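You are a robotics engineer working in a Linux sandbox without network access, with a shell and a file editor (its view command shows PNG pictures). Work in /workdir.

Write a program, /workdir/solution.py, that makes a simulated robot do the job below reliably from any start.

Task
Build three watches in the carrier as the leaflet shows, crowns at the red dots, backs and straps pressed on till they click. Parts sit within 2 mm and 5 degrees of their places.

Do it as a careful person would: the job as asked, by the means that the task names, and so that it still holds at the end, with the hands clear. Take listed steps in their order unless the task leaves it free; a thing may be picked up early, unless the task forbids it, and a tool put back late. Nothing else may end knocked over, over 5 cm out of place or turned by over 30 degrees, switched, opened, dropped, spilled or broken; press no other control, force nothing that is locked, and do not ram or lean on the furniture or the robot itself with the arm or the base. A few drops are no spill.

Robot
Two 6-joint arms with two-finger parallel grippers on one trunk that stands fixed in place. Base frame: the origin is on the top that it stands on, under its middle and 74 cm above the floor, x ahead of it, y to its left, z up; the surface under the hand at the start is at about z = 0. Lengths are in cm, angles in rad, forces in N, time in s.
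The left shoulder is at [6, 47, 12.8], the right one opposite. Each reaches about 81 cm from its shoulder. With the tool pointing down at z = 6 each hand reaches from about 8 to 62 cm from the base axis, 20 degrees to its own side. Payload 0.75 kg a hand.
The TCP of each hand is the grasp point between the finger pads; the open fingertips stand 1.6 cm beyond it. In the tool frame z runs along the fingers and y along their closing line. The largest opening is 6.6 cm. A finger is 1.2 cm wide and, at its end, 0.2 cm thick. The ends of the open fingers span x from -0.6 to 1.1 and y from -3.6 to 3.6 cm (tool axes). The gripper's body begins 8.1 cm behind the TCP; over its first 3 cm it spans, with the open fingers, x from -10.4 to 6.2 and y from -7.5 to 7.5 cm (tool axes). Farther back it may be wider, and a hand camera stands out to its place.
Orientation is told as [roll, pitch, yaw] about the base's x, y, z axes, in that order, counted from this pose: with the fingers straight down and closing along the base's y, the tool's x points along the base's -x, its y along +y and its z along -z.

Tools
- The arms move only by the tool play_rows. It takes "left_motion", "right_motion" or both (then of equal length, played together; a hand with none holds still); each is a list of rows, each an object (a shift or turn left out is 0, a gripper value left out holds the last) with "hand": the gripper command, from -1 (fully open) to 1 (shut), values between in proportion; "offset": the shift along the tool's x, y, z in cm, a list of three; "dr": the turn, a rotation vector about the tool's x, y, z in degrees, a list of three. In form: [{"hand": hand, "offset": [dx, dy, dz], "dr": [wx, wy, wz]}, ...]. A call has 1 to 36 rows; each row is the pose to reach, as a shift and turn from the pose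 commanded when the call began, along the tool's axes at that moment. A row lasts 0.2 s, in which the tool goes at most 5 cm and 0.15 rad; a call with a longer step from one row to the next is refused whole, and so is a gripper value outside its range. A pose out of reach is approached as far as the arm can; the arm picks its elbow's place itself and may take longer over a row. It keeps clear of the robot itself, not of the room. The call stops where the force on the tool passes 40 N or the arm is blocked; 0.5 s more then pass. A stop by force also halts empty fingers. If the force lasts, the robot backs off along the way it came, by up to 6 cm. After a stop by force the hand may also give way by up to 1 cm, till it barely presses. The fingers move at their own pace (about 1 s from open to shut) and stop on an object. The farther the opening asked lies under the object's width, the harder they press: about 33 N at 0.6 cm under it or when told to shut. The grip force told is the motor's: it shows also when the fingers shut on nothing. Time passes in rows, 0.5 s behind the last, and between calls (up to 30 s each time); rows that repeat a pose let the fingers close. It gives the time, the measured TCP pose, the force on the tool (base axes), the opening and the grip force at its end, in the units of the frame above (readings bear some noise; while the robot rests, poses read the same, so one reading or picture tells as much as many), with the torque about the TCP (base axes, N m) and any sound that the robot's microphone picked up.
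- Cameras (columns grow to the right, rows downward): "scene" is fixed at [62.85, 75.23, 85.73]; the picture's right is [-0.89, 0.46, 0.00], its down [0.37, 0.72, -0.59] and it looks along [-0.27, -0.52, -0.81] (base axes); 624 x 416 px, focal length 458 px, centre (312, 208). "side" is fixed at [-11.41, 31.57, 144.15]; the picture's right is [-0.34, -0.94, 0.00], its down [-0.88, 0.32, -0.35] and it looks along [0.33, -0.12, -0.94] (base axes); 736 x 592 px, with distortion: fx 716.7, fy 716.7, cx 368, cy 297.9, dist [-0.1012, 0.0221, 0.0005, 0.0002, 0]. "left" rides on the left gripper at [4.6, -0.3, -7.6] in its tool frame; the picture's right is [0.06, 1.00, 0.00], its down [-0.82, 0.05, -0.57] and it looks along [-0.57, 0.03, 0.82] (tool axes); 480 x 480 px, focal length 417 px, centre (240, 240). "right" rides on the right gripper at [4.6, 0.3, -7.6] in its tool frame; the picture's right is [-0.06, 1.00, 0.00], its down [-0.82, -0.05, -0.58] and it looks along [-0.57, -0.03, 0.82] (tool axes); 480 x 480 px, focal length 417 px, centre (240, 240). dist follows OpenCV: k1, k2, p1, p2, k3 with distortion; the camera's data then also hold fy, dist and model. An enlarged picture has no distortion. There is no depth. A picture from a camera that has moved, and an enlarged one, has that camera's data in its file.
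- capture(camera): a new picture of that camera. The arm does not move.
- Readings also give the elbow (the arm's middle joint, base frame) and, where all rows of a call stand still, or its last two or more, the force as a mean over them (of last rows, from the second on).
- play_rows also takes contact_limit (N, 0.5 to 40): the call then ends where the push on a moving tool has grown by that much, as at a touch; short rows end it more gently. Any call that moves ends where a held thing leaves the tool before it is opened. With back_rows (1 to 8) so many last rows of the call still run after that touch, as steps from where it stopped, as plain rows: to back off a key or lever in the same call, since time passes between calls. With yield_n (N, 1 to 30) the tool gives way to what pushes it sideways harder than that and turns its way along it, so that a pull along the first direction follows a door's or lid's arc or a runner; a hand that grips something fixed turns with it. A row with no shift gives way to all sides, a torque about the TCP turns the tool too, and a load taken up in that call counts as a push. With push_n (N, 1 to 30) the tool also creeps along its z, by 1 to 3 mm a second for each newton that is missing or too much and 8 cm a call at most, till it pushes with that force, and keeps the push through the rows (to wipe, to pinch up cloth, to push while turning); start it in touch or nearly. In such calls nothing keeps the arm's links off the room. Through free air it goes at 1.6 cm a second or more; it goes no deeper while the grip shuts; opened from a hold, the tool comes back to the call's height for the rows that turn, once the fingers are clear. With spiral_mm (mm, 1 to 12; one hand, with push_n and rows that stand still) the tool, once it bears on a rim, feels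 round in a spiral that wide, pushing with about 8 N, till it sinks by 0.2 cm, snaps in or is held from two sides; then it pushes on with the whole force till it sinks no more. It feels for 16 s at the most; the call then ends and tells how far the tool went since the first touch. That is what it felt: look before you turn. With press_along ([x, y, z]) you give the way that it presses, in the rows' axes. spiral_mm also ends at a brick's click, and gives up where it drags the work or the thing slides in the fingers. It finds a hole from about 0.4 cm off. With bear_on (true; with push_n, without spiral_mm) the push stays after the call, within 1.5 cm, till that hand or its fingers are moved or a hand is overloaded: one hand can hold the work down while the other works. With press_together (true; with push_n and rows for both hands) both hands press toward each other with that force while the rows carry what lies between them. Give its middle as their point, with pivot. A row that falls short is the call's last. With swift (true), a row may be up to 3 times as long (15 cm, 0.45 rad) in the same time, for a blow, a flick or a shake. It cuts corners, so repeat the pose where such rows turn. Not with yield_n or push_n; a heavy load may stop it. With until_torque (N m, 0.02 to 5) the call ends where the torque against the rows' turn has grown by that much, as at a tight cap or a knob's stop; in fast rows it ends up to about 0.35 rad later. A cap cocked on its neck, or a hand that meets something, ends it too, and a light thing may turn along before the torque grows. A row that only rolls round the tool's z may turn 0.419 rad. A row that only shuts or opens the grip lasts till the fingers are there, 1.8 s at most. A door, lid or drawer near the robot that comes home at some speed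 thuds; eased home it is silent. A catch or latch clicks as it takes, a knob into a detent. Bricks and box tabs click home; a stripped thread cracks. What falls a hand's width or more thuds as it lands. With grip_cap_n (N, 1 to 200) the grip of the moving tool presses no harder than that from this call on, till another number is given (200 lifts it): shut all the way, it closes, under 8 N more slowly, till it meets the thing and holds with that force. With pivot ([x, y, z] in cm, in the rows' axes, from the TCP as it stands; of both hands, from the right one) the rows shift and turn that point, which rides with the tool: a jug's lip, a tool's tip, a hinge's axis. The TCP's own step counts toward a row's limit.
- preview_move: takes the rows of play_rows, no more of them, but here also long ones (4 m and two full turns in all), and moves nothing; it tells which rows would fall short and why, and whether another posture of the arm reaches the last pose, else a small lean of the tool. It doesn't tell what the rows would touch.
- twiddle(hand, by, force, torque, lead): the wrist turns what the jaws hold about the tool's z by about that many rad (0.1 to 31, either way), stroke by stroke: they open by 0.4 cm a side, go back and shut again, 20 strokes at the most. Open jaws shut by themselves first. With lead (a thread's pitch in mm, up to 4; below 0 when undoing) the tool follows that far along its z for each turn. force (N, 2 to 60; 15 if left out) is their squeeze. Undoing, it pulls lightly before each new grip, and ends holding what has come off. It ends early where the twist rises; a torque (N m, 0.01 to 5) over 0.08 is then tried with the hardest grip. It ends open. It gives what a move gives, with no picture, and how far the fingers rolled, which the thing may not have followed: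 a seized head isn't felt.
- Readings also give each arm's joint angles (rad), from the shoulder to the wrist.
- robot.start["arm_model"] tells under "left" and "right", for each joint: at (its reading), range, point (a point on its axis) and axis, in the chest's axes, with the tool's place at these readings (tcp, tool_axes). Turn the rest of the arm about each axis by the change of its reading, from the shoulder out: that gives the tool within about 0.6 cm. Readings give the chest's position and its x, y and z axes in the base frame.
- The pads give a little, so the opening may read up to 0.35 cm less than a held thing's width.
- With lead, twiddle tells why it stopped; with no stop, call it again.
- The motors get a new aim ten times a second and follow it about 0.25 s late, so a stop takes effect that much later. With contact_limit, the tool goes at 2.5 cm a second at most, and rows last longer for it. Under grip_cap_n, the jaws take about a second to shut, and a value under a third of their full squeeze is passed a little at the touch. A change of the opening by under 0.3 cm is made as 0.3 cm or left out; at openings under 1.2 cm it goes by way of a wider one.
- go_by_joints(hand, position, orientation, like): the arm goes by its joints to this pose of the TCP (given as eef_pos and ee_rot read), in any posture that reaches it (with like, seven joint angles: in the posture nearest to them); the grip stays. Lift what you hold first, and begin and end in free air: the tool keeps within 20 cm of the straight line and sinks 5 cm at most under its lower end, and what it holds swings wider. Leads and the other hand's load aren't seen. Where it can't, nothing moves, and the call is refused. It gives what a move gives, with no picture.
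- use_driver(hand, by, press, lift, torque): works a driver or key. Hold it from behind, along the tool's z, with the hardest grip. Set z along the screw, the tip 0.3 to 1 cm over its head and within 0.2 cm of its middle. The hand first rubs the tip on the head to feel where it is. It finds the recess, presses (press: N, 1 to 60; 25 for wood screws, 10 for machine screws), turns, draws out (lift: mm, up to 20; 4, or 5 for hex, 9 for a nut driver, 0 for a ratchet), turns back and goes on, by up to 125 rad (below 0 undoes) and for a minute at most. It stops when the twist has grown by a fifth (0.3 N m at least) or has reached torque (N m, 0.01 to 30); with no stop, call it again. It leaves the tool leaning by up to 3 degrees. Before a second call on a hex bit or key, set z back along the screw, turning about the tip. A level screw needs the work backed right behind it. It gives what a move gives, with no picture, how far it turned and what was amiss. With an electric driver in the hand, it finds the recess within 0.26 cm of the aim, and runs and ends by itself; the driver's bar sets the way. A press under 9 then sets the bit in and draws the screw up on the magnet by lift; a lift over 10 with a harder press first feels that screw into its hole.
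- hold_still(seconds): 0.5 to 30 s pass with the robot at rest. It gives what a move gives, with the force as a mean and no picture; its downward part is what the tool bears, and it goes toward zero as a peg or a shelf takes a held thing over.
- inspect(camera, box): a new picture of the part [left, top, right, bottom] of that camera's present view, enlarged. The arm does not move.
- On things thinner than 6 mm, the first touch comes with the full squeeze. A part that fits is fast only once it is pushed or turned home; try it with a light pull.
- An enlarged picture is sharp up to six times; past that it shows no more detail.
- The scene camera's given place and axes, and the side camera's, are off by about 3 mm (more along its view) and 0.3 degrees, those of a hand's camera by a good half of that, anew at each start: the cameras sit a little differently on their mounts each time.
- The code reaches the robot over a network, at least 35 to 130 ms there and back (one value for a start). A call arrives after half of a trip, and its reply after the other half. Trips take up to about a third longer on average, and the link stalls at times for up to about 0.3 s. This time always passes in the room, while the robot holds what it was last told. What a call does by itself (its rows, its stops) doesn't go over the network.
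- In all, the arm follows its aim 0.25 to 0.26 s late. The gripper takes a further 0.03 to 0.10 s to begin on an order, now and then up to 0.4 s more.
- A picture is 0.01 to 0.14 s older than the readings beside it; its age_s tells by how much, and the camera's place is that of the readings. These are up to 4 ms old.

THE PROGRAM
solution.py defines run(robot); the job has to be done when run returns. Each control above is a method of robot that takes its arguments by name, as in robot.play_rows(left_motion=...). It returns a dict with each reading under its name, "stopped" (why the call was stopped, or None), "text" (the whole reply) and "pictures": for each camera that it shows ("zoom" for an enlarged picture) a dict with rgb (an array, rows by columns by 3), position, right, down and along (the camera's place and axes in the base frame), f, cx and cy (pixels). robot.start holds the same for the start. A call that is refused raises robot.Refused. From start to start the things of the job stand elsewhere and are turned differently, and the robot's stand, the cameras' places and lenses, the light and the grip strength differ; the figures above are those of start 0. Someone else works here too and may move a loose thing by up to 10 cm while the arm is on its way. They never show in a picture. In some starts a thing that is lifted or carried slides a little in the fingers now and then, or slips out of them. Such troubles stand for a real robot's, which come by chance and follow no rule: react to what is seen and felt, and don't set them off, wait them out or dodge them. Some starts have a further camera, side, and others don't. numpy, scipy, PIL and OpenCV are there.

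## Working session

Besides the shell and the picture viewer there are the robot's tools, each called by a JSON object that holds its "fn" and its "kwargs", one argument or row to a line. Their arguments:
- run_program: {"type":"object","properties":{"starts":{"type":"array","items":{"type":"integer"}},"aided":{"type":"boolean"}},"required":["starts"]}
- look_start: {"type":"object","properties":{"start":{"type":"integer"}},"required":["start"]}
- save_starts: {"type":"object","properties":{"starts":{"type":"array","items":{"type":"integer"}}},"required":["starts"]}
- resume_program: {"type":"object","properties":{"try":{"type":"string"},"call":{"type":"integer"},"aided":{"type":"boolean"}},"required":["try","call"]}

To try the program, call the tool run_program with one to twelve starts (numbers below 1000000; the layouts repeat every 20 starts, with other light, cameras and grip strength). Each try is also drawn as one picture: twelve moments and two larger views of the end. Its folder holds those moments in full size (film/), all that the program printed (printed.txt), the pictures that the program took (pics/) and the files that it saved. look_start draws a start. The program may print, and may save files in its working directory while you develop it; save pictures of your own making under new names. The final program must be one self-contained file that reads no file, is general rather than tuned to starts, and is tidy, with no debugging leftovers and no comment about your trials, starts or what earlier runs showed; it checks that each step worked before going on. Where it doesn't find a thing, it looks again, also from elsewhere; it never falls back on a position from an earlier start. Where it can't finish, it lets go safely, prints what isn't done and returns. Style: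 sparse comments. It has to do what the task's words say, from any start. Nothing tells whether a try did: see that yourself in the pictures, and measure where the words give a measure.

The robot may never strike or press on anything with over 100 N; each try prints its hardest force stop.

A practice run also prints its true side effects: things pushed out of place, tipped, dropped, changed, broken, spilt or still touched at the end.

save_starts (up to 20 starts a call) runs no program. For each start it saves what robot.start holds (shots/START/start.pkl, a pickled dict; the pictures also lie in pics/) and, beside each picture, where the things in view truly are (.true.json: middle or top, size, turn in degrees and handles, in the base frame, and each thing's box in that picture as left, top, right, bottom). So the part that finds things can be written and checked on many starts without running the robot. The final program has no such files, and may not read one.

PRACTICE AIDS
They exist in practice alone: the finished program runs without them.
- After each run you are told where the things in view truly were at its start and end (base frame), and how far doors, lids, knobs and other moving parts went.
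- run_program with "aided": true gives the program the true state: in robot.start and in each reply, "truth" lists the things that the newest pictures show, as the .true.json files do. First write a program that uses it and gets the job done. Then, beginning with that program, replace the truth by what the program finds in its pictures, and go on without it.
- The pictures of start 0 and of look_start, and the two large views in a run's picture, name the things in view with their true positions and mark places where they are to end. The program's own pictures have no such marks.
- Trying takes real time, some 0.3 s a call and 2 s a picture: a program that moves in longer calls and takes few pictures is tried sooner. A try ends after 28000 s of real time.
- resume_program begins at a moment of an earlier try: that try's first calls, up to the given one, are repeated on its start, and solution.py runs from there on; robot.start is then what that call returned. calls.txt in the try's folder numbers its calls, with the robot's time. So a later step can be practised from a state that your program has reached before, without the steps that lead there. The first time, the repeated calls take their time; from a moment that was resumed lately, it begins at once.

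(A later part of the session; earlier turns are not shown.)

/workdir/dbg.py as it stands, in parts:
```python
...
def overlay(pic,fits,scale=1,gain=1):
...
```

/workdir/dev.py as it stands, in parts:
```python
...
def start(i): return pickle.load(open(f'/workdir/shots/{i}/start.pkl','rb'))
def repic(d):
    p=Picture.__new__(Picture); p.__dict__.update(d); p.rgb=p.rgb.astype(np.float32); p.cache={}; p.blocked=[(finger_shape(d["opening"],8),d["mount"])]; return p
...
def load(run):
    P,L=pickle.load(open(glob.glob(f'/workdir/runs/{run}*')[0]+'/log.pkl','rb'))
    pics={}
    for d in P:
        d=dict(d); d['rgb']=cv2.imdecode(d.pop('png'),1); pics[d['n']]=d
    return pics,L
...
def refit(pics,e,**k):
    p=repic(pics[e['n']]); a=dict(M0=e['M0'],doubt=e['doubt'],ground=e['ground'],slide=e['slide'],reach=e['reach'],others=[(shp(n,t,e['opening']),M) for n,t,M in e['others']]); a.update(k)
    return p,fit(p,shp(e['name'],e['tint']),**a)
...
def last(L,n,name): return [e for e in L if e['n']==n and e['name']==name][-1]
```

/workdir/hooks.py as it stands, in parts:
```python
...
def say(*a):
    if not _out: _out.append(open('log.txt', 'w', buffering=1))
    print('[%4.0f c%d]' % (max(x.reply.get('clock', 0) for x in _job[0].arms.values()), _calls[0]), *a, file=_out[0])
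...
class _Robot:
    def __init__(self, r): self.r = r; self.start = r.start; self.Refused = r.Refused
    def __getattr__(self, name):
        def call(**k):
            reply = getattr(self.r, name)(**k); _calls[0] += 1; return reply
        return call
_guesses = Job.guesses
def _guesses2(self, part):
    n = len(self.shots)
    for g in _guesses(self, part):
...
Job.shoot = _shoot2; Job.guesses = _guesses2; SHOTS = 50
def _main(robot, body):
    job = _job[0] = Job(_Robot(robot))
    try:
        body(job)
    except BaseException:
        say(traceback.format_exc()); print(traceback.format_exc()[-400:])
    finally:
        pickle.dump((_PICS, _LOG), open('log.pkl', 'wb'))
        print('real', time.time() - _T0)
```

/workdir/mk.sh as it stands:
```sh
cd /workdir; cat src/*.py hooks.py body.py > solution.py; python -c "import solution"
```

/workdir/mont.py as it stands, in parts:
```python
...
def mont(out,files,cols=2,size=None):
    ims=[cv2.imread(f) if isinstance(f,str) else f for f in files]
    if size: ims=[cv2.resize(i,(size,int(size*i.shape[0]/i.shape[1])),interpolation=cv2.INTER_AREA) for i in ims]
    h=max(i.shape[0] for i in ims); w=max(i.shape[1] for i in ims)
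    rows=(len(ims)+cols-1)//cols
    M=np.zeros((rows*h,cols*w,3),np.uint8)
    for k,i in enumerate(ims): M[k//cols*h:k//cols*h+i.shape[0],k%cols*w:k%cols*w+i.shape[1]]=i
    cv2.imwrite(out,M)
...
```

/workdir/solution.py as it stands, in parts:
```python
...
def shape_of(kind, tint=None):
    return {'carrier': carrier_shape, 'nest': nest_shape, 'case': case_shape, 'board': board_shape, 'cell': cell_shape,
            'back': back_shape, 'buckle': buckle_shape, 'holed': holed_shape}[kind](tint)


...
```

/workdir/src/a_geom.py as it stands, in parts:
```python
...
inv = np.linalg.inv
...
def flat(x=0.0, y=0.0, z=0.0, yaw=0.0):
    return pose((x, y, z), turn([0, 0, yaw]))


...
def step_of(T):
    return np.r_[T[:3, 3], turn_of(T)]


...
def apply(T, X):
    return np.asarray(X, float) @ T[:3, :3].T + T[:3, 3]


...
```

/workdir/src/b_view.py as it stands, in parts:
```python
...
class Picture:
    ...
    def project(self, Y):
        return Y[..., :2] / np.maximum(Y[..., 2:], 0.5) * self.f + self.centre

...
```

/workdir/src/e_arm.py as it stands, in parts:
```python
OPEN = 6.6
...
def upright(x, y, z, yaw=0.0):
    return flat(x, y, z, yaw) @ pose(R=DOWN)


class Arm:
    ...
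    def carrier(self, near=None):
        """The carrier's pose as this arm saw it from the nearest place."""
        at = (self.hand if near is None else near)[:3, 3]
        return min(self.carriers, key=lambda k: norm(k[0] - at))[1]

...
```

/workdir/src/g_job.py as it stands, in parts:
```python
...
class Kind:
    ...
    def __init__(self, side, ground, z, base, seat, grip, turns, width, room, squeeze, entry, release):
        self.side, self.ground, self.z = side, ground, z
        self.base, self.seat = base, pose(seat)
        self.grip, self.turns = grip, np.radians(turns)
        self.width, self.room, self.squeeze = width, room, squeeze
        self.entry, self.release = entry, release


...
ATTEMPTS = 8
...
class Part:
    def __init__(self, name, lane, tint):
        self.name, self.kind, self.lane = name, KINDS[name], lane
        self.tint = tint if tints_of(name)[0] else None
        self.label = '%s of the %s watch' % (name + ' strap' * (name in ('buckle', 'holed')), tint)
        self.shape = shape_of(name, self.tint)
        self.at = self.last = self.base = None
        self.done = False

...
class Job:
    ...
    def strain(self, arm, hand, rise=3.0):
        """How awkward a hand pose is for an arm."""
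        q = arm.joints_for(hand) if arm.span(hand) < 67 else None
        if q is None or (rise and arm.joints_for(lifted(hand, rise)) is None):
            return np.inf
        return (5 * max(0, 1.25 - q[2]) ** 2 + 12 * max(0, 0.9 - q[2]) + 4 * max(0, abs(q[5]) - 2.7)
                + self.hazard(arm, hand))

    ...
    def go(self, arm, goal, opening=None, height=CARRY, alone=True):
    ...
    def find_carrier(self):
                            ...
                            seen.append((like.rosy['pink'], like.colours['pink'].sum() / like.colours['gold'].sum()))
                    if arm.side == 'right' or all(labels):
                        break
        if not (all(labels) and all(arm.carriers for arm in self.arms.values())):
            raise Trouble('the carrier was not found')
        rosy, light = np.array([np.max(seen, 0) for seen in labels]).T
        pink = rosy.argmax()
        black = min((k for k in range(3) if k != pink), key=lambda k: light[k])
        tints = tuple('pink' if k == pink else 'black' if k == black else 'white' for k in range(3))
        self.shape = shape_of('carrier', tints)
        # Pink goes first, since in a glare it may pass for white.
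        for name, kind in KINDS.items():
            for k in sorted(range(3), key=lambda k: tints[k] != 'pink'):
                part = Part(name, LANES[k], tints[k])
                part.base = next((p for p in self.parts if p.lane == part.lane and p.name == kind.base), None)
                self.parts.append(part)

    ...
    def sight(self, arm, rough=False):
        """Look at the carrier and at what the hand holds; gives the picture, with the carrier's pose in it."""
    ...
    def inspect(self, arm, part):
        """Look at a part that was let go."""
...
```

```bash
cd /workdir && ls runs/023_start31 runs/023_start31/film | head -90 | tr '\n' ' '; cat runs/023_start31/printed.txt | cut -c1-300 | tail -20; cat truth.py dbg.py mont.py; cat shots/11/pics/*side*.true.json | head -c 2500
```

```text
runs/023_start31: calls.txt film film.png log.pkl log.txt o013.jpg o014.jpg o015.jpg o016.jpg o017.jpg o018.jpg o019.jpg o020.jpg o021.jpg o022.jpg o023.jpg o024.jpg o025.jpg o026.jpg o027.jpg o029.jpg o030.jpg o031.jpg o032.jpg o033.jpg o034.jpg o035.jpg o036.jpg o037.jpg o038.jpg o039.jpg o040.jpg o041.jpg o042.jpg o043.jpg o044.jpg o045.jpg o046.jpg o047.jpg pics printed.txt solution.py  runs/023_start31/film: 00_0s.png 01_14s.png 02_38s.png 03_52s.png 04_71s.png 05_89s.png 06_115s.png 07_131s.png 08_147s.png 09_164s.png 10_196s.png 11_218s.png the fingers missed the board of the white watch
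real 183.37070536613464
import json,glob
def truth(i):
    d={}
    for f in glob.glob(f'shots/{i}/pics/*.true.json'):
        for t in json.load(open(f))['things']:
            d[(t['name'],tuple(t.get('centre',t.get('top'))))]=t
    return sorted(d.values(),key=lambda t:t['name'])
if __name__=='__main__':
    import pickle
    for i in range(20):
        s=pickle.load(open(f'shots/{i}/start.pkl','rb'))
        print(i,s['left_eef_pos'],s['right_eef_pos'],s['chest position'],s['pictures']['scene']['position'],s['pictures']['side']['position'])
        o=[]
        for t in truth(i):
            n=''.join(w[0] for w in t['name'].split())
            if n in('bwc','wwc','pwc','fmb','swc','pbc','pbs','phs') or 'carr' in t['name']:
                o.append(f"{n}{t['centre'][0]:.0f},{t['centre'][1]:.0f}/{t['yaw']:.0f}")
        print('   ',' '.join(o))
    print({t['name']:(t['size'],t['foot_top_z']) for i in range(20) for t in truth(i)})
import numpy as np,cv2
def overlay(pic,fits,scale=1,gain=1):
    im=(255*(pic.rgb[...,::-1]/255)**(1/gain)).astype(np.uint8)
    im=cv2.resize(im,None,fx=scale,fy=scale,interpolation=cv2.INTER_CUBIC)
    for f in fits:
        if not hasattr(f,'marks'): continue
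        Y=f.marks.X@f.M[:3,:3].T+f.M[:3,3]
        for uv,g in zip((pic.project(Y)+.5)*scale-.5,f.good):
            cv2.circle(im,tuple(int(v) for v in np.round(uv*8)),8,(0,255,0) if g else (0,0,255),-1,cv2.LINE_AA,3)
    return im
import sys,cv2,numpy as np
def mont(out,files,cols=2,size=None):
    ims=[cv2.imread(f) if isinstance(f,str) else f for f in files]
    if size: ims=[cv2.resize(i,(size,int(size*i.shape[0]/i.shape[1])),interpolation=cv2.INTER_AREA) for i in ims]
    h=max(i.shape[0] for i in ims); w=max(i.shape[1] for i in ims)
    rows=(len(ims)+cols-1)//cols
    M=np.zeros((rows*h,cols*w,3),np.uint8)
    for k,i in enumerate(ims): M[k//cols*h:k//cols*h+i.shape[0],k%cols*w:k%cols*w+i.shape[1]]=i
    cv2.imwrite(out,M)
if __name__=='__main__':
    mont(sys.argv[1],sys.argv[4:],int(sys.argv[2]),int(sys.argv[3]) or None)
{"time_s": 0.0, "things": [{"name": "black watch case", "centre": [7.8, 21.6, 0.5], "size": [4.2, 6.3, 1.0], "yaw": -19.0, "tilt": 0, "foot_top_z": [0.0, 1.1], "box": [209, 330, 248, 362]}, {"name": "framed main board", "centre": [38.5, 36.3, 1.5], "size": [3.2, 3.9, 0.4], "yaw": -92.0, "tilt": 0, "foot_top_z": [1.3, 1.7], "box": [187, 158, 208, 180]}, {"name": "silver watch cell", "centre": [30.9, 36.6, 1.5], "size": [2.1, 2.5, 0.4], "yaw": -92.0, "tilt": 0, "foot_top_z": [1.3, 1.7], "box": [177, 197, 192, 213]}, {"name": "white watch case", "centre": [17.4, 19.7, 0.5], "size": [4.2, 6.3, 1.0], "yaw": -46.0, "tilt": 0, "foot_top_z": [0.0, 1.1], "box": [237, 276, 269, 315]}, {"name": "framed main board", "centre": [38.2, 28.8, 1.5], "size": [3.2, 3.9, 0.4], "yaw": -92.0, "tilt": 0, "foot_top_z": [1.3, 1.7], "box": [225, 167, 246, 189]}, {"name": "silver watch cell", "centre": [30.6, 29.1, 1.5], "size": [2.1, 2.5, 0.4], "yaw": -92.0, "tilt": 0,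 "foot_top_z": [1.3, 1.7], "box": [215, 207, 230, 223]}, {"name": "pink watch case", "centre": [35.4, 47.9, 0.5], "size": [4.2, 6.3, 1.0], "yaw": 146.0, "tilt": 0, "foot_top_z": [0.0, 1.1], "box": [120, 157, 154, 190]}, {"name": "framed main board", "centre": [37.9, 21.3, 1.5], "size": [3.2, 3.9, 0.4], "yaw": -92.0, "tilt": 0, "foot_top_z": [1.3, 1.7], "box": [263, 177, 284, 199]}, {"name": "silver watch cell", "centre": [30.4, 21.6, 1.5], "size": [2.1, 2.5, 0.4], "yaw": -92.0, "tilt": 0, "foot_top_z": [1.3, 1.7], "box": [254, 217, 269, 232]}, {"name": "black back cover", "centre": [21.6, -40.8, 1.6], "size": [3.8, 4.5, 0.6], "yaw": -74.0, "tilt": 0, "foot_top_z": [1.3, 1.9], "box": [582, 350, 590, 360]}, {"name": "black buckle strap", "centre": [33.2, -36.9, 1.4], "size": [2.7, 9.1, 0.8], "yaw": -74.0, "tilt": 0, "foot_top_z": [1.0, 1.8], "box": [573, 255, 591, 305]}, {"name": "black holed strap", "centre": [35.7, -40.9, 1.3], "size": [2.2, 11.9, 0.6], "yaw": -74.0, "tilt": 0, "foot_top_z": [1.0, 1.6], "box": [595, 240, 611, 288]}, {"name": "white back cover", "centre": [17.5, -26.3, 1.6], "size": [3.8, 4.5, 0.6], "yaw": -74.0, "tilt": 0, "foot_top_z": [1.3, 1.9], "box": [497, 338, 520, 365]}, {"name": "white buckle strap", "centre": [28.1, -19.2, 1.4], "size": [2.7, 9.1, 0.8], "yaw": -74.0, "tilt": 0, "foot_top_z": [1.0, 1.8], "box": [471, 260, 490, 310]}, {"name": "white holed strap", "centre": [30.7, -23.2, 1.3], "size": [2.2, 11.9, 0.6], "yaw": -74.0, "tilt": 0, "foot_top_z": [1.0, 1.6], "box": [495, 245, 514, 30
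```

```bash
cd /workdir && cat > t4.py <<'E'
from dev import *
pics,L=load('023_start31')
ims=[]
for n,name in [(32,'board'),(33,'board'),(37,'board'),(44,'board'),(46,'board'),(47,'board')]:
    e=last(L,n,name); p,f=refit(pics,e)
    c=p.project(apply(f.M,[0,0,0.2]))
    im=cv2.resize(cv2.getRectSubPix(p.rgb,(200,200),(float(c[0]),float(c[1]))),None,fx=2.5,fy=2.5,interpolation=cv2.INTER_CUBIC)
    im=(255*np.clip(im/255*1.3,0,1)**0.7).astype(np.uint8)[::-1,::-1,::-1].copy()
    ims.append(im)
mont('v/a.png',ims,3)
E
python t4.py
```

```text
(no output)
```

View /workdir/v/a.png

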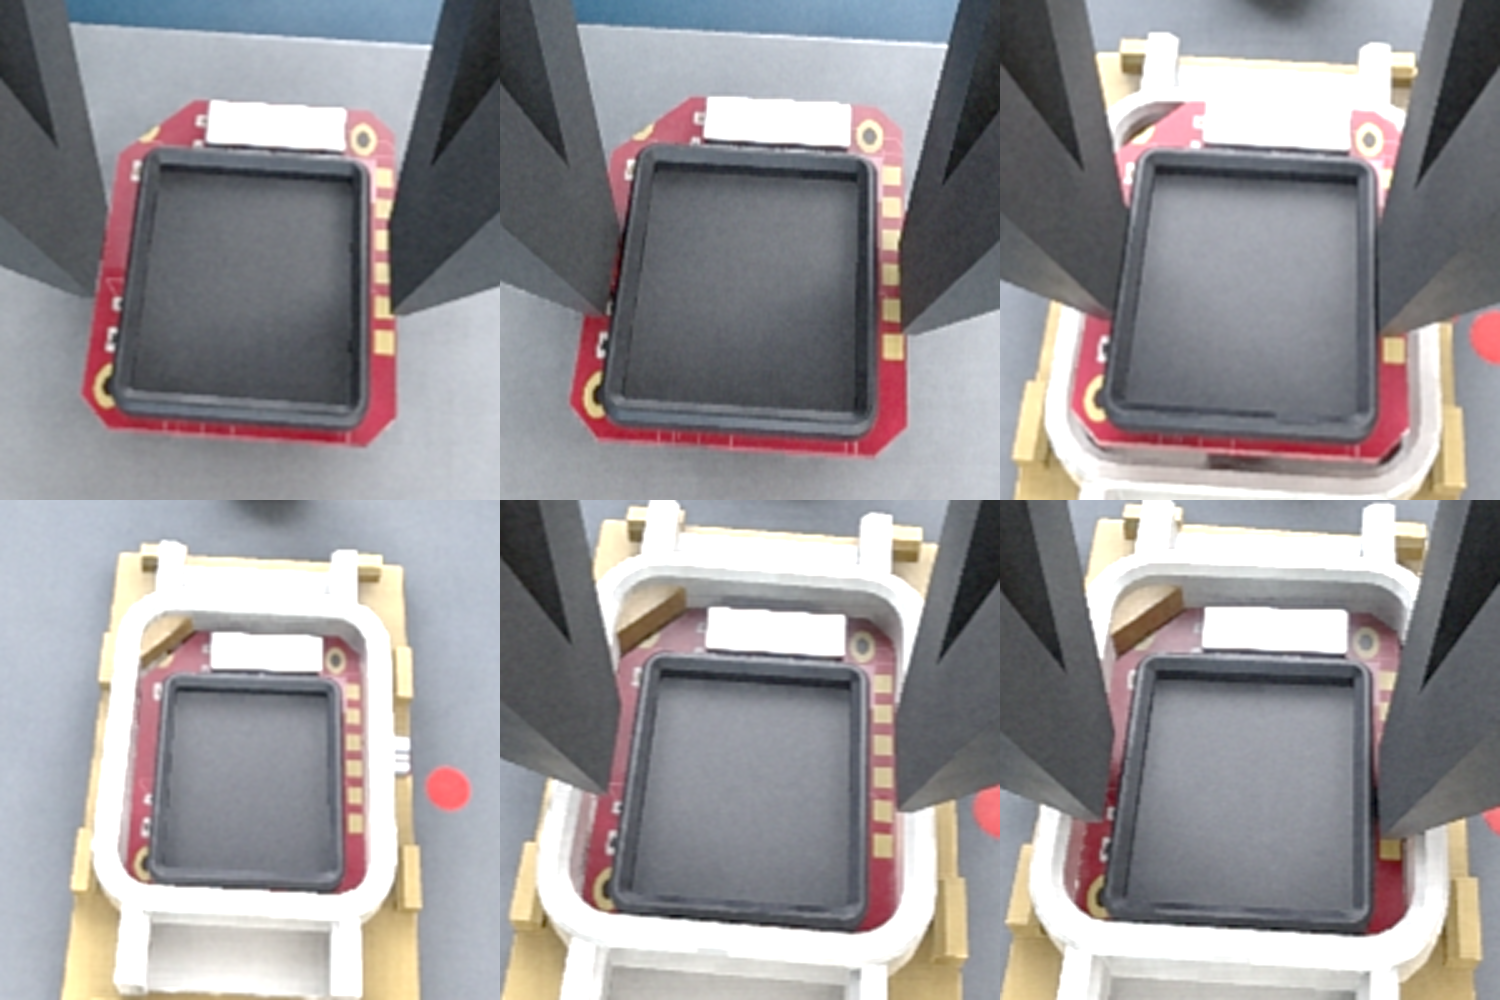

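```bash
cd /workdir && cat > body.py <<'E'
VERBOSE=True; ATTEMPTS=2; SHOTS=40
def survey(job, at, name, heights=(6,), headings=(0,60,-60,120,-120,180), R=110):
    out=[]
    for arm in job.arms.values():
        for h in headings:
            for height in heights:
                c=apply(arm.carrier(),at)
                hand=flat(c[0],c[1],c[2]+height,np.radians(h))@upright(-0.55*height,0,0)
                if job.strain(arm,hand,0)>1.5: continue
                try:
                    job.go(arm,hand,OPEN)
                    pic=job.sight(arm,True)
                except Trouble as e:
                    say(e); continue
                uv=pic.project(apply(pic.M,at)); uv=np.clip(np.round(uv),R,480-R)
                z=arm.robot.inspect(camera=arm.side,box=[int(uv[0]-R),int(uv[1]-R),int(uv[0]+R),int(uv[1]+R)])['pictures']['zoom']
                out.append(dict(n=pic.n,M=pic.M,zoom=z,side=arm.side))
                pickle.dump(out,open(name+'.pkl','wb'))
def body(job):
    for arm in job.arms.values(): arm.sent=None
    job.find_carrier()
    survey(job,(0,0,0.5),'zooms')
def run(robot): _main(robot, body)
E
sh mk.sh; sed -n 108,114p runs/023_start31/calls.txt | cut -c1-150
```

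```text
108 197.3 s play_rows
109 199.0 s play_rows
110 200.8 s play_rows
111 201.0 s capture
112 203.2 s play_rows
113 203.3 s capture
114 205.9 s play_rows
```

{"fn": "resume_program", "kwargs": {
  "try": "023_start31",
  "call": 111,
  "aided": true
}}

```text
start 31: the program crashed; ended at 201 s after 0 calls; force stops 0; side effects: none; picture: runs/024_start31/film.png
truly, at the start (base frame, cm): black watch case middle [7.8, 21.6, 0.5], turned -19.0 degrees; framed main board middle [38.5, 36.3, 1.5], turned -92.0 degrees; silver watch cell middle [30.9, 36.6, 1.5], turned -92.0 degrees; white watch case middle [17.4, 19.7, 0.5], turned -46.0 degrees; framed main board middle [38.2, 28.8, 1.5], turned -92.0 degrees; silver watch cell middle [30.6, 29.1, 1.5], turned -92.0 degrees; pink watch case middle [35.4, 48.0, 0.5], turned 146.0 degrees; framed main board middle [37.9, 21.4, 1.5], turned -92.0 degrees; silver watch cell middle [30.3, 21.7, 1.5], turned -92.0 degrees; black back cover middle [21.6, -40.8, 1.6], turned -74.0 degrees; black buckle strap middle [33.2, -36.8, 1.4], turned -74.0 degrees; black holed strap middle [35.7, -40.9, 1.3], turned -74.0 degrees; white back cover middle [17.5, -26.3, 1.6], turned -74.0 degrees; white buckle strap middle [28.2, -19.1, 1.4], turned -74.0 degrees; white holed strap middle [30.7, -23.2, 1.3], turned -74.0 degrees; pink back cover middle [19.5, -33.5, 1.6], turned -74.0 degrees
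truly, at the end (base frame, cm): black watch case middle [7.8, 21.6, 0.5], turned -19.0 degrees; framed main board middle [38.5, 36.3, 1.5], turned -92.0 degrees; silver watch cell middle [30.9, 36.6, 1.5], turned -92.0 degrees; white watch case middle [25.0, -0.1, 1.9], turned -90.0 degrees; framed main board middle [25.0, 0.0, 1.9], turned -89.0 degrees; silver watch cell middle [30.6, 29.1, 1.5], turned -92.0 degrees; pink watch case middle [35.4, 48.0, 0.5], turned 146.0 degrees; framed main board middle [37.9, 21.4, 1.5], turned -92.0 degrees; silver watch cell middle [30.3, 21.7, 1.5], turned -92.0 degrees; black back cover middle [21.6, -40.8, 1.6], turned -74.0 degrees; black buckle strap middle [33.2, -36.8, 1.4], turned -74.0 degrees; black holed strap middle [35.7, -40.9, 1.3], turned -74.0 degrees; white back cover middle [17.5, -26.3, 1.6], turned -74.0 degrees; white buckle strap middle [28.2, -19.1, 1.4], turned -74.0 degrees; white holed strap middle [30.7, -23.2, 1.3], turned -74.0 degrees; pink back cover middle [19.5, -33.5, 1.6], turned -74.0 degrees
Traceback (most recent call last):
  File "solution.py", line 1498, in run
    def run(robot): _main(robot, body)
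                    ~~~~~^^^^^^^^^^^^^
  File "solution.py", line 1468, in _main
    job = _job[0] = Job(_Robot(robot))
                    ~~~^^^^^^^^^^^^^^^
  File "solution.py", line 954, in __init__
    self.arms = {side: Arm(robot, side) for side in ('left', 'right')}
                       ~~~^^^^^^^^^^^^^
  File "solution.py", line 675, in __init__
    self.socket = inv(Picture(robot.start['pictures'][side]).told) @ self.read
                              ~~~~~~~~~~~~~~~~~~~~~~~^^^^^^
KeyError: 'right'
```

{"fn": "resume_program", "kwargs": {
  "try": "023_start31",
  "call": 110,
  "aided": true
}}

```text
start 31: the program crashed; ended at 201 s after 0 calls; force stops 0; side effects: none; picture: runs/025_start31/film.png
truly, at the start (base frame, cm): black watch case middle [7.8, 21.6, 0.5], turned -19.0 degrees; framed main board middle [38.5, 36.3, 1.5], turned -92.0 degrees; silver watch cell middle [30.9, 36.6, 1.5], turned -92.0 degrees; white watch case middle [17.4, 19.7, 0.5], turned -46.0 degrees; framed main board middle [38.2, 28.8, 1.5], turned -92.0 degrees; silver watch cell middle [30.6, 29.1, 1.5], turned -92.0 degrees; pink watch case middle [35.4, 48.0, 0.5], turned 146.0 degrees; framed main board middle [37.9, 21.4, 1.5], turned -92.0 degrees; silver watch cell middle [30.3, 21.7, 1.5], turned -92.0 degrees; black back cover middle [21.6, -40.8, 1.6], turned -74.0 degrees; black buckle strap middle [33.2, -36.8, 1.4], turned -74.0 degrees; black holed strap middle [35.7, -40.9, 1.3], turned -74.0 degrees; white back cover middle [17.5, -26.3, 1.6], turned -74.0 degrees; white buckle strap middle [28.2, -19.1, 1.4], turned -74.0 degrees; white holed strap middle [30.7, -23.2, 1.3], turned -74.0 degrees; pink back cover middle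 [19.5, -33.5, 1.6], turned -74.0 degrees
truly, at the end (base frame, cm): black watch case middle [7.8, 21.6, 0.5], turned -19.0 degrees; framed main board middle [38.5, 36.3, 1.5], turned -92.0 degrees; silver watch cell middle [30.9, 36.6, 1.5], turned -92.0 degrees; white watch case middle [25.0, -0.1, 1.9], turned -90.0 degrees; framed main board middle [25.0, 0.0, 1.9], turned -89.0 degrees; silver watch cell middle [30.6, 29.1, 1.5], turned -92.0 degrees; pink watch case middle [35.4, 48.0, 0.5], turned 146.0 degrees; framed main board middle [37.9, 21.4, 1.5], turned -92.0 degrees; silver watch cell middle [30.3, 21.7, 1.5], turned -92.0 degrees; black back cover middle [21.6, -40.8, 1.6], turned -74.0 degrees; black buckle strap middle [33.2, -36.8, 1.4], turned -74.0 degrees; black holed strap middle [35.7, -40.9, 1.3], turned -74.0 degrees; white back cover middle [17.5, -26.3, 1.6], turned -74.0 degrees; white buckle strap middle [28.2, -19.1, 1.4], turned -74.0 degrees; white holed strap middle [30.7, -23.2, 1.3], turned -74.0 degrees; pink back cover middle [19.5, -33.5, 1.6], turned -74.0 degrees
Traceback (most recent call last):
  File "solution.py", line 1498, in run
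    def run(robot): _main(robot, body)
                    ~~~~~^^^^^^^^^^^^^
  File "solution.py", line 1468, in _main
    job = _job[0] = Job(_Robot(robot))
                    ~~~^^^^^^^^^^^^^^^
  File "solution.py", line 954, in __init__
    self.arms = {side: Arm(robot, side) for side in ('left', 'right')}
                       ~~~^^^^^^^^^^^^^
  File "solution.py", line 675, in __init__
    self.socket = inv(Picture(robot.start['pictures'][side]).told) @ self.read
                              ~~~~~~~~~~~~~~~~~~~~~~~^^^^^^
KeyError: 'left'
```

```bash
cd /workdir && python - <<'E'
s=open('hooks.py').read()
s=s.replace("""    def __init__(self, r): self.r = r; self.start = r.start; self.Refused = r.Refused
""","""    def __init__(self, r):
        self.r = r; self.start = r.start; self.Refused = r.Refused
        if RESUME: _calls[0] = RESUME[0]
        if not all(s in r.start.get('pictures', {}) for s in ('left', 'right')):
            self.start = dict(r.start); self.start.update(self.hold_still(seconds=1.0))
            self.start['pictures'] = {s: self.capture(camera=s)['pictures'][s] for s in ('left', 'right')}
            self.start['arm_model'] = r.start['arm_model']
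""")
s=s.replace("""def _main(robot, body):
    job = _job[0] = Job(_Robot(robot))
    try:
""","""_STATES = {}
def _save(job):
    _STATES[_calls[0]] = pickle.dumps(dict(
        parts=[(p.name, p.lane, p.tint, p.at, p.last, p.done) for p in job.parts], carrier=job.carrier, tints=job.tints,
        arms={s: {k: getattr(a, k) for k in ('levels', 'carriers', 'mounts', 'trim', 'sent', 'parked', 'mount', 'socket')} for s, a in job.arms.items()}))
    pickle.dump(_STATES, open('state.pkl', 'wb'))
def _restore(job, data):
    d = pickle.loads(data); job.carrier = d['carrier']; job.prepare(d['tints'])
    for p, (name, lane, tint, at, last, done) in zip(job.parts, d['parts']): p.at, p.last, p.done = at, last, done
    for s, a in job.arms.items(): a.__dict__.update(d['arms'][s])
_install = Job.install
def _install2(self, part):
    _save(self); _install(self, part); _save(self)
Job.install = _install2
def _main(robot, body):
    job = _job[0] = Job(_Robot(robot))
    try:
        if RESUME and RESUME[1]:
            import base64; _restore(job, base64.b64decode(RESUME[1])); job.find_carrier = lambda: None
""")
open('hooks.py','w').write(s)
s=open('src/g_job.py').read()
s=s.replace("""        tints = tuple('pink' if k == pink else 'black' if k == black else 'white' for k in range(3))
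        self.shape = shape_of('carrier', tints)
""","""        self.prepare(tuple('pink' if k == pink else 'black' if k == black else 'white' for k in range(3)))

    def prepare(self, tints):
        self.tints, self.shape = tints, shape_of('carrier', tints)
""")
open('src/g_job.py','w').write(s)
E
cat > mk.sh <<'E'
# sh mk.sh [RUN CALL]
cd /workdir
python - "$@" <<'P' > resume.py
import sys,glob,pickle,base64,os
if len(sys.argv)<3: print('RESUME=None')
else:
    f=glob.glob('runs/%s*'%sys.argv[1])[0]+'/state.pkl'; n=int(sys.argv[2])
    print('RESUME=(%d,%r)'%(n,base64.b64encode(pickle.load(open(f,'rb'))[n]) if os.path.exists(f) else None))
P
cat src/*.py resume.py hooks.py body.py > solution.py; python -c "import solution"
E
sh mk.sh 023_start31 110
```

```text
(no output)
```

{"fn": "resume_program", "kwargs": {
  "try": "023_start31",
  "call": 110,
  "aided": true
}}

```text
start 31: the program ran to its end; ended at 286 s after 44 calls; force stops 0; side effects: none; picture: runs/026_start31/film.png
truly, at the start (base frame, cm): black watch case middle [7.8, 21.6, 0.5], turned -19.0 degrees; framed main board middle [38.5, 36.3, 1.5], turned -92.0 degrees; silver watch cell middle [30.9, 36.6, 1.5], turned -92.0 degrees; white watch case middle [17.4, 19.7, 0.5], turned -46.0 degrees; framed main board middle [38.2, 28.8, 1.5], turned -92.0 degrees; silver watch cell middle [30.6, 29.1, 1.5], turned -92.0 degrees; pink watch case middle [35.4, 48.0, 0.5], turned 146.0 degrees; framed main board middle [37.9, 21.4, 1.5], turned -92.0 degrees; silver watch cell middle [30.3, 21.7, 1.5], turned -92.0 degrees; black back cover middle [21.6, -40.8, 1.6], turned -74.0 degrees; black buckle strap middle [33.2, -36.8, 1.4], turned -74.0 degrees; black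 holed strap middle [35.7, -40.9, 1.3], turned -74.0 degrees; white back cover middle [17.5, -26.3, 1.6], turned -74.0 degrees; white buckle strap middle [28.2, -19.1, 1.4], turned -74.0 degrees; white holed strap middle [30.7, -23.2, 1.3], turned -74.0 degrees; pink back cover middle [19.5, -33.5, 1.6], turned -74.0 degrees
truly, at the end (base frame, cm): black watch case middle [7.8, 21.6, 0.5], turned -19.0 degrees; framed main board middle [38.5, 36.3, 1.5], turned -92.0 degrees; silver watch cell middle [30.9, 36.6, 1.5], turned -92.0 degrees; white watch case middle [25.0, -0.1, 1.9], turned -90.0 degrees; framed main board middle [25.0, 0.0, 1.9], turned -89.0 degrees; silver watch cell middle [30.6, 29.1, 1.5], turned -92.0 degrees; pink watch case middle [35.4, 48.0, 0.5], turned 146.0 degrees; framed main board middle [37.9, 21.4, 1.5], turned -92.0 degrees; silver watch cell middle [30.3, 21.7, 1.5], turned -92.0 degrees; black back cover middle [21.6, -40.8, 1.6], turned -74.0 degrees; black buckle strap middle [33.2, -36.8, 1.4], turned -74.0 degrees; black holed strap middle [35.7, -40.9, 1.3], turned -74.0 degrees; white back cover middle [17.5, -26.3, 1.6], turned -74.0 degrees; white buckle strap middle [28.2, -19.1, 1.4], turned -74.0 degrees; white holed strap middle [30.7, -23.2, 1.3], turned -74.0 degrees; pink back cover middle [19.5, -33.5, 1.6], turned -74.0 degrees
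real 46.216347455978394
```

```bash
cd /workdir && cat > t5.py <<'E'
from dev import *
Z=pickle.load(open('runs/026_start31/zooms.pkl','rb')); pics,L=load('026_start31')
ims=[]
for z in Z:
    p=repic(pics[z['n']]); q=Picture(z['zoom'])
    print(z['n'],z['side'],q.size,q.f,q.centre,np.round(step_of(inv(p.told)@q.told),3), np.round(inv(z['M'])[:3,3],1), last(L,z['n'],'carrier')['share'])
    ims.append(q.rgb[::-1,::-1,::-1].astype(np.uint8))
mont('v/a.png',ims[:6],3,520)
E
python t5.py
```

```text
3 left [480 480] 910.4 [246. 377.] [-0.011  0.005 -0.008 -0.    -0.    -0.   ] [ 0.2 -7.9 16.3] 0.7115009746588694
4 left [480 480] 910.4 [237.3 372.6] [-0.005 -0.002 -0.013  0.    -0.    -0.   ] [ 7.1 -3.6 16.2] 0.8049242424242424
5 left [480 480] 910.4 [243.9 366. ] [-0.     0.006 -0.008 -0.    -0.     0.   ] [-6.9 -4.3 16.3] 0.8636363636363636
6 left [480 480] 910.4 [243.9 379.1] [ 0.  0.  0. -0.  0.  0.] [-7.   3.7 16.3] 0.8656126482213439
7 left [480 480] 910.4 [250.4 368.2] [ 0.  0. -0. -0. -0. -0.] [-0.2  8.1 16.2] 0.8684807256235828
8 right [480 480] 910.4 [211.1 359.5] [ 0.011  0.007  0.006 -0.     0.     0.   ] [-0.3 -8.  15.6] 0.69921875
9 right [480 480] 910.4 [228.6 374.8] [-0.  0.  0. -0.  0.  0.] [ 6.3 -4.2 15.6] 0.777992277992278
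10 right [480 480] 910.4 [219.9 361.7] [ 0.  0. -0.  0.  0.  0.] [-7.1 -3.7 15.5] 0.8380414312617702
11 right [480 480] 910.4 [211.1 366. ] [ 0.005 -0.013  0.003  0.     0.     0.   ] [ 6.9  3.7 15.5] 0.8577154308617234
12 right [480 480] 910.4 [224.2 374.8] [-0. -0.  0. -0. -0. -0.] [ 0.5  7.6 15.6] 0.8577878103837472
```

View /workdir/v/a.png

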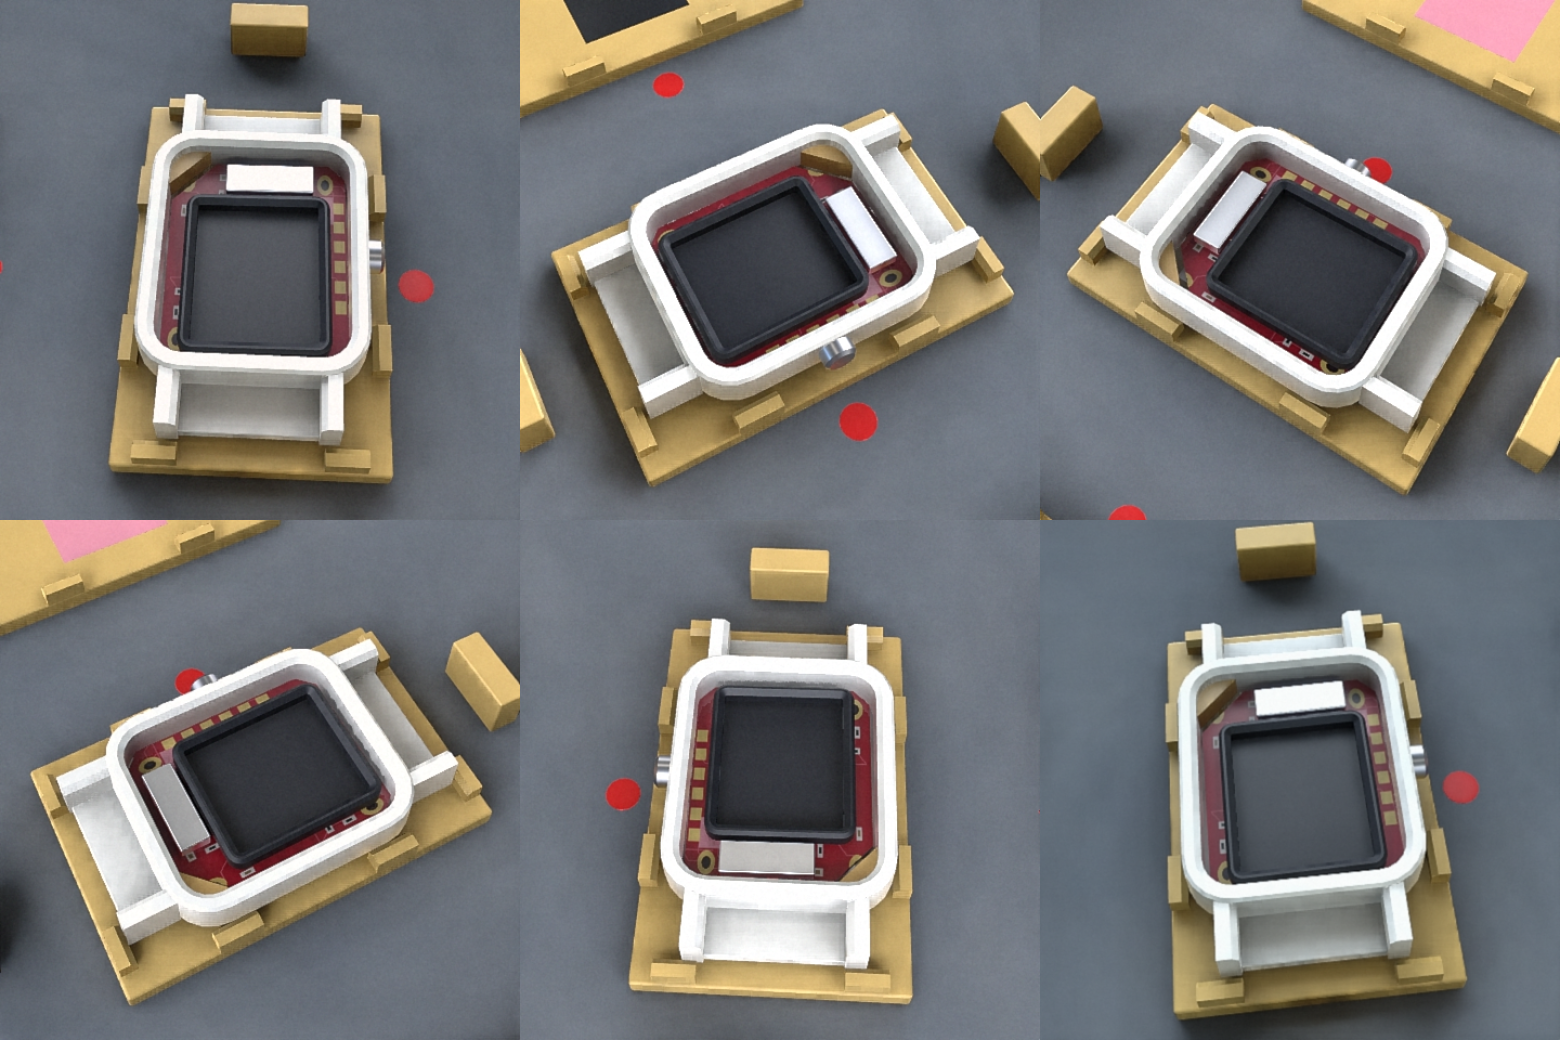

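```bash
cd /workdir && cat > t5.py <<'E'
from dev import *
Z=pickle.load(open('runs/026_start31/zooms.pkl','rb')); pics,L=load('026_start31')
ims=[]
for z in Z[0:5:4]:
    p,f=refit(pics,last(L,z['n'],'carrier'))
    im=overlay(p,[],2,1.3)
    uv=p.project(apply(f.M,f.marks.X))
    for a,b,g in zip(uv,f.found,f.good):
        A=tuple(int(v) for v in np.round(((a+.5)*2-.5)*8)); B=tuple(int(v) for v in np.round(((a+(b-a)*5+.5)*2-.5)*8))
        cv2.line(im,A,B,(0,255,0) if g else (0,0,255),1,cv2.LINE_AA,3)
    ims.append(im[::-1,::-1])
mont('v/a.png',ims,2)
E
python t5.py
```

```text
(no output)
```

View /workdir/v/a.png

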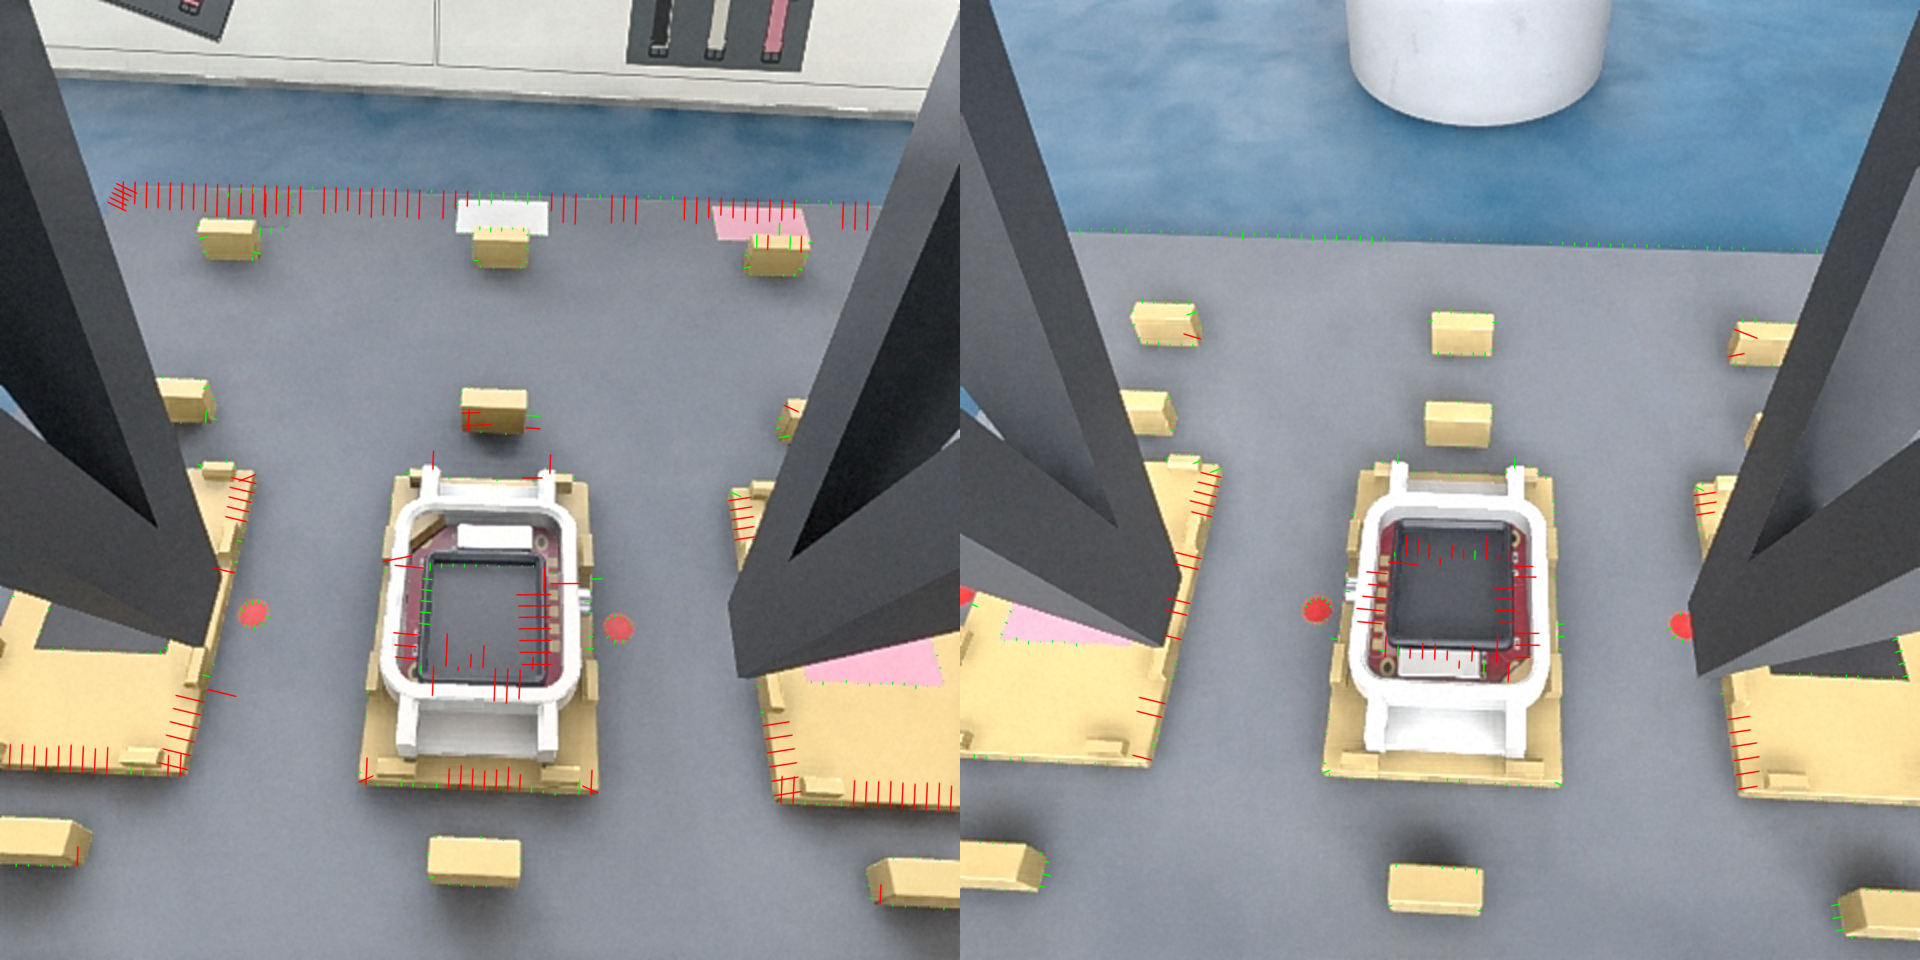

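```bash
cd /workdir && cat shapefit.py | head -70; cat > t6.py <<'E'
from dev import *
Z=pickle.load(open('runs/026_start31/zooms.pkl','rb'))
q=Picture(Z[1]['zoom']); a=q.rgb[::-1,::-1,::-1].astype(np.uint8)
b=Picture(Z[0]['zoom']).rgb[::-1,::-1,::-1].astype(np.uint8)
g=lambda im:(255*(im/255)**0.7).astype(np.uint8)
mont('v/a.png',[g(cv2.resize(a[220:460,10:250],None,fx=3.3,fy=3.3,interpolation=cv2.INTER_CUBIC)),g(cv2.resize(b[110:350,120:360],None,fx=3.3,fy=3.3,interpolation=cv2.INTER_CUBIC))],2)
E
python t6.py
```

```text
import sys,pickle,time
exec(open('shapes_p.py').read())
from scipy.optimize import least_squares
from dbg import overlay
from mont import mont
def shapefit(build,par,pics,Ms,fixed,ground,rounds=5,creases=True,others=None):
    par=dict(par); keys=[k for k in par if k not in fixed]; x0=np.array([par[k] for k in keys])
    for it in range(rounds):
        sh=build(NS(**par)); data=[]
        reach=[8,6,4,3,2.5,2.5,2.5][it]
        for i,(pic,M) in enumerate(zip(pics,Ms)):
            m=Marks(pic,[(sh,M)]+(others[i] if others else []),ground,gap=4,creases=creases and it>0); f,st=m.seek(pic,M,reach); k=st>2
            data.append((m.edge[k],m.t[k],m.across[k],f[k]))
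        for sub in range(2):
            x=np.array([par[k] for k in keys]); E=build(NS(**par)).lines()
            dE=[(build(NS(**{**par,k:par[k]+1e-4})).lines()-E)/1e-4 for k in keys]
            n=len(keys); H=np.zeros((n+6*len(pics),)*2); g=np.zeros(len(H)); res=[]
            for i,((e,t,ac,f),pic,M) in enumerate(zip(data,pics,Ms)):
                pt=lambda E:E[e,0]+t[:,None]*(E[e,1]-E[e,0])
                X=pt(E); r=((f-pic.project(apply(M,X)))*ac).sum(1); Jp=jacobian(pic,M,X,ac)
                J=np.zeros((len(r),len(H))); J[:,n+6*i:n+6*i+6]=Jp
                for j in range(n): J[:,j]=(Jp[:,:3]*pt(dE[j])).sum(1)
                w=1/(1+(r/(0.3*reach))**2); H+=J.T@(J*w[:,None]); g+=J.T@(w*r); res.append(r)
            H[range(n),range(n)]+=1/0.1**2; g[:n]+=(x0-x)/0.1**2; H+=np.eye(len(H))*1e-3
            d=np.linalg.solve(H,g)
            for j,k in enumerate(keys): par[k]+=d[j]
            Ms=[M@step_pose(d[n+6*i:n+6*i+6]) for i,M in enumerate(Ms)]
    sd=np.sqrt(np.diag(inv(H)))
    print('med res',[round(float(np.median(abs(r))),2) for r in res])
    print(' '.join(f'{k}={par[k]:.3f}'+('?' if sd[j]>0.01 else '') for j,k in enumerate(keys)))
    return par,Ms
def run(name,build,pics,T,fixed,ground,creases=True):
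    par=P[name]; sh=build(NS(**par)); Ms=[]
    for pic in pics:
        f=fit(pic,sh,inv(pic.told)@T,[2,2,1,.08,.08,.08],ground=ground,slide=pic.f*0.12,reach=16)
        f=fit(pic,sh,f.M,[2,2,1,.08,.08,.08],ground=ground,reach=11); Ms.append(f.M)
    par,Ms=shapefit(build,par,pics,Ms,fixed,ground,creases=creases); par,Ms=shapefit(build,par,pics,Ms,fixed,ground,creases=creases)
    sh=build(NS(**par)); fs=[fit(pic,sh,M,[2,2,1,.08,.08,.08],ground=ground,reach=3,creases=creases) for pic,M in zip(pics,Ms)]
    for pic,f in zip(pics,fs):
        C=T@inv(f.M); print('share',round(f.share,2),'err',round(f.error,2),'cam err',(C[:3,3]-pic.told[:3,3]).round(2),np.degrees(turn_of(C@inv(pic.told))).round(1))
    mont(f'v/{name}.png',[overlay(p,[f])[:480,:480] for p,f in zip(pics,fs)][:6],3)
    return par,Ms
L5=pickle.load(open('runs/005_start0/log.pkl','rb'));L6=pickle.load(open('runs/006_start0/log.pkl','rb'))
G=lambda L,*t:[Picture(l['pic']) for l in L if l['tag'] in t]
rad=np.radians
if __name__=='__main__':
    w=sys.argv[1:]
    if 'case' in w: run('case',case,G(L5,'case'),flat(30.7,43.7,0,rad(101)),['L','lh'],'mat')
    if 'board' in w: run('board',board,G(L6,'board'),flat(49.9,45,1.3,rad(-85)),['b','h','fl'],'tray')
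    if 'cell' in w: run('cell',cell,G(L6,'cell'),flat(42.3,44.3,1.3,rad(-85)),['b'],'tray')
    if 'back' in w: run('back',back,G(L5,'back'),flat(24.6,-12,1.3,rad(-111)),['b','H'],'tray')
    if 'carrier' in w:
        L4=pickle.load(open('runs/004_start0/log.pkl','rb'))
        run('carrier',carrier,G(L6,'nest')[:4]+[Picture(L4[2]['pic']),Picture(L4[6]['pic'])]+G(L6,'nest')[4:]+G(L6,'nest_full')+G(L5,'nestr_full')+[Picture(L4[i]['pic']) for i in (3,7,10,12,14,16,18)],flat(34.57,10.31,1.5,rad(-90)),[],'mat')
    if 'strap' in w:
        run('strap',strap,G(L5,'strap_full'),flat(37.1,-17.3,1.0,rad(-111))@flat(0,-5.95),['L','H'],'tray')
        run('buckle',buckle,G(L5,'strap'),flat(37.4,-12.5,1.0,rad(-111))@flat(0,4.55),['w','H'],'tray')
```

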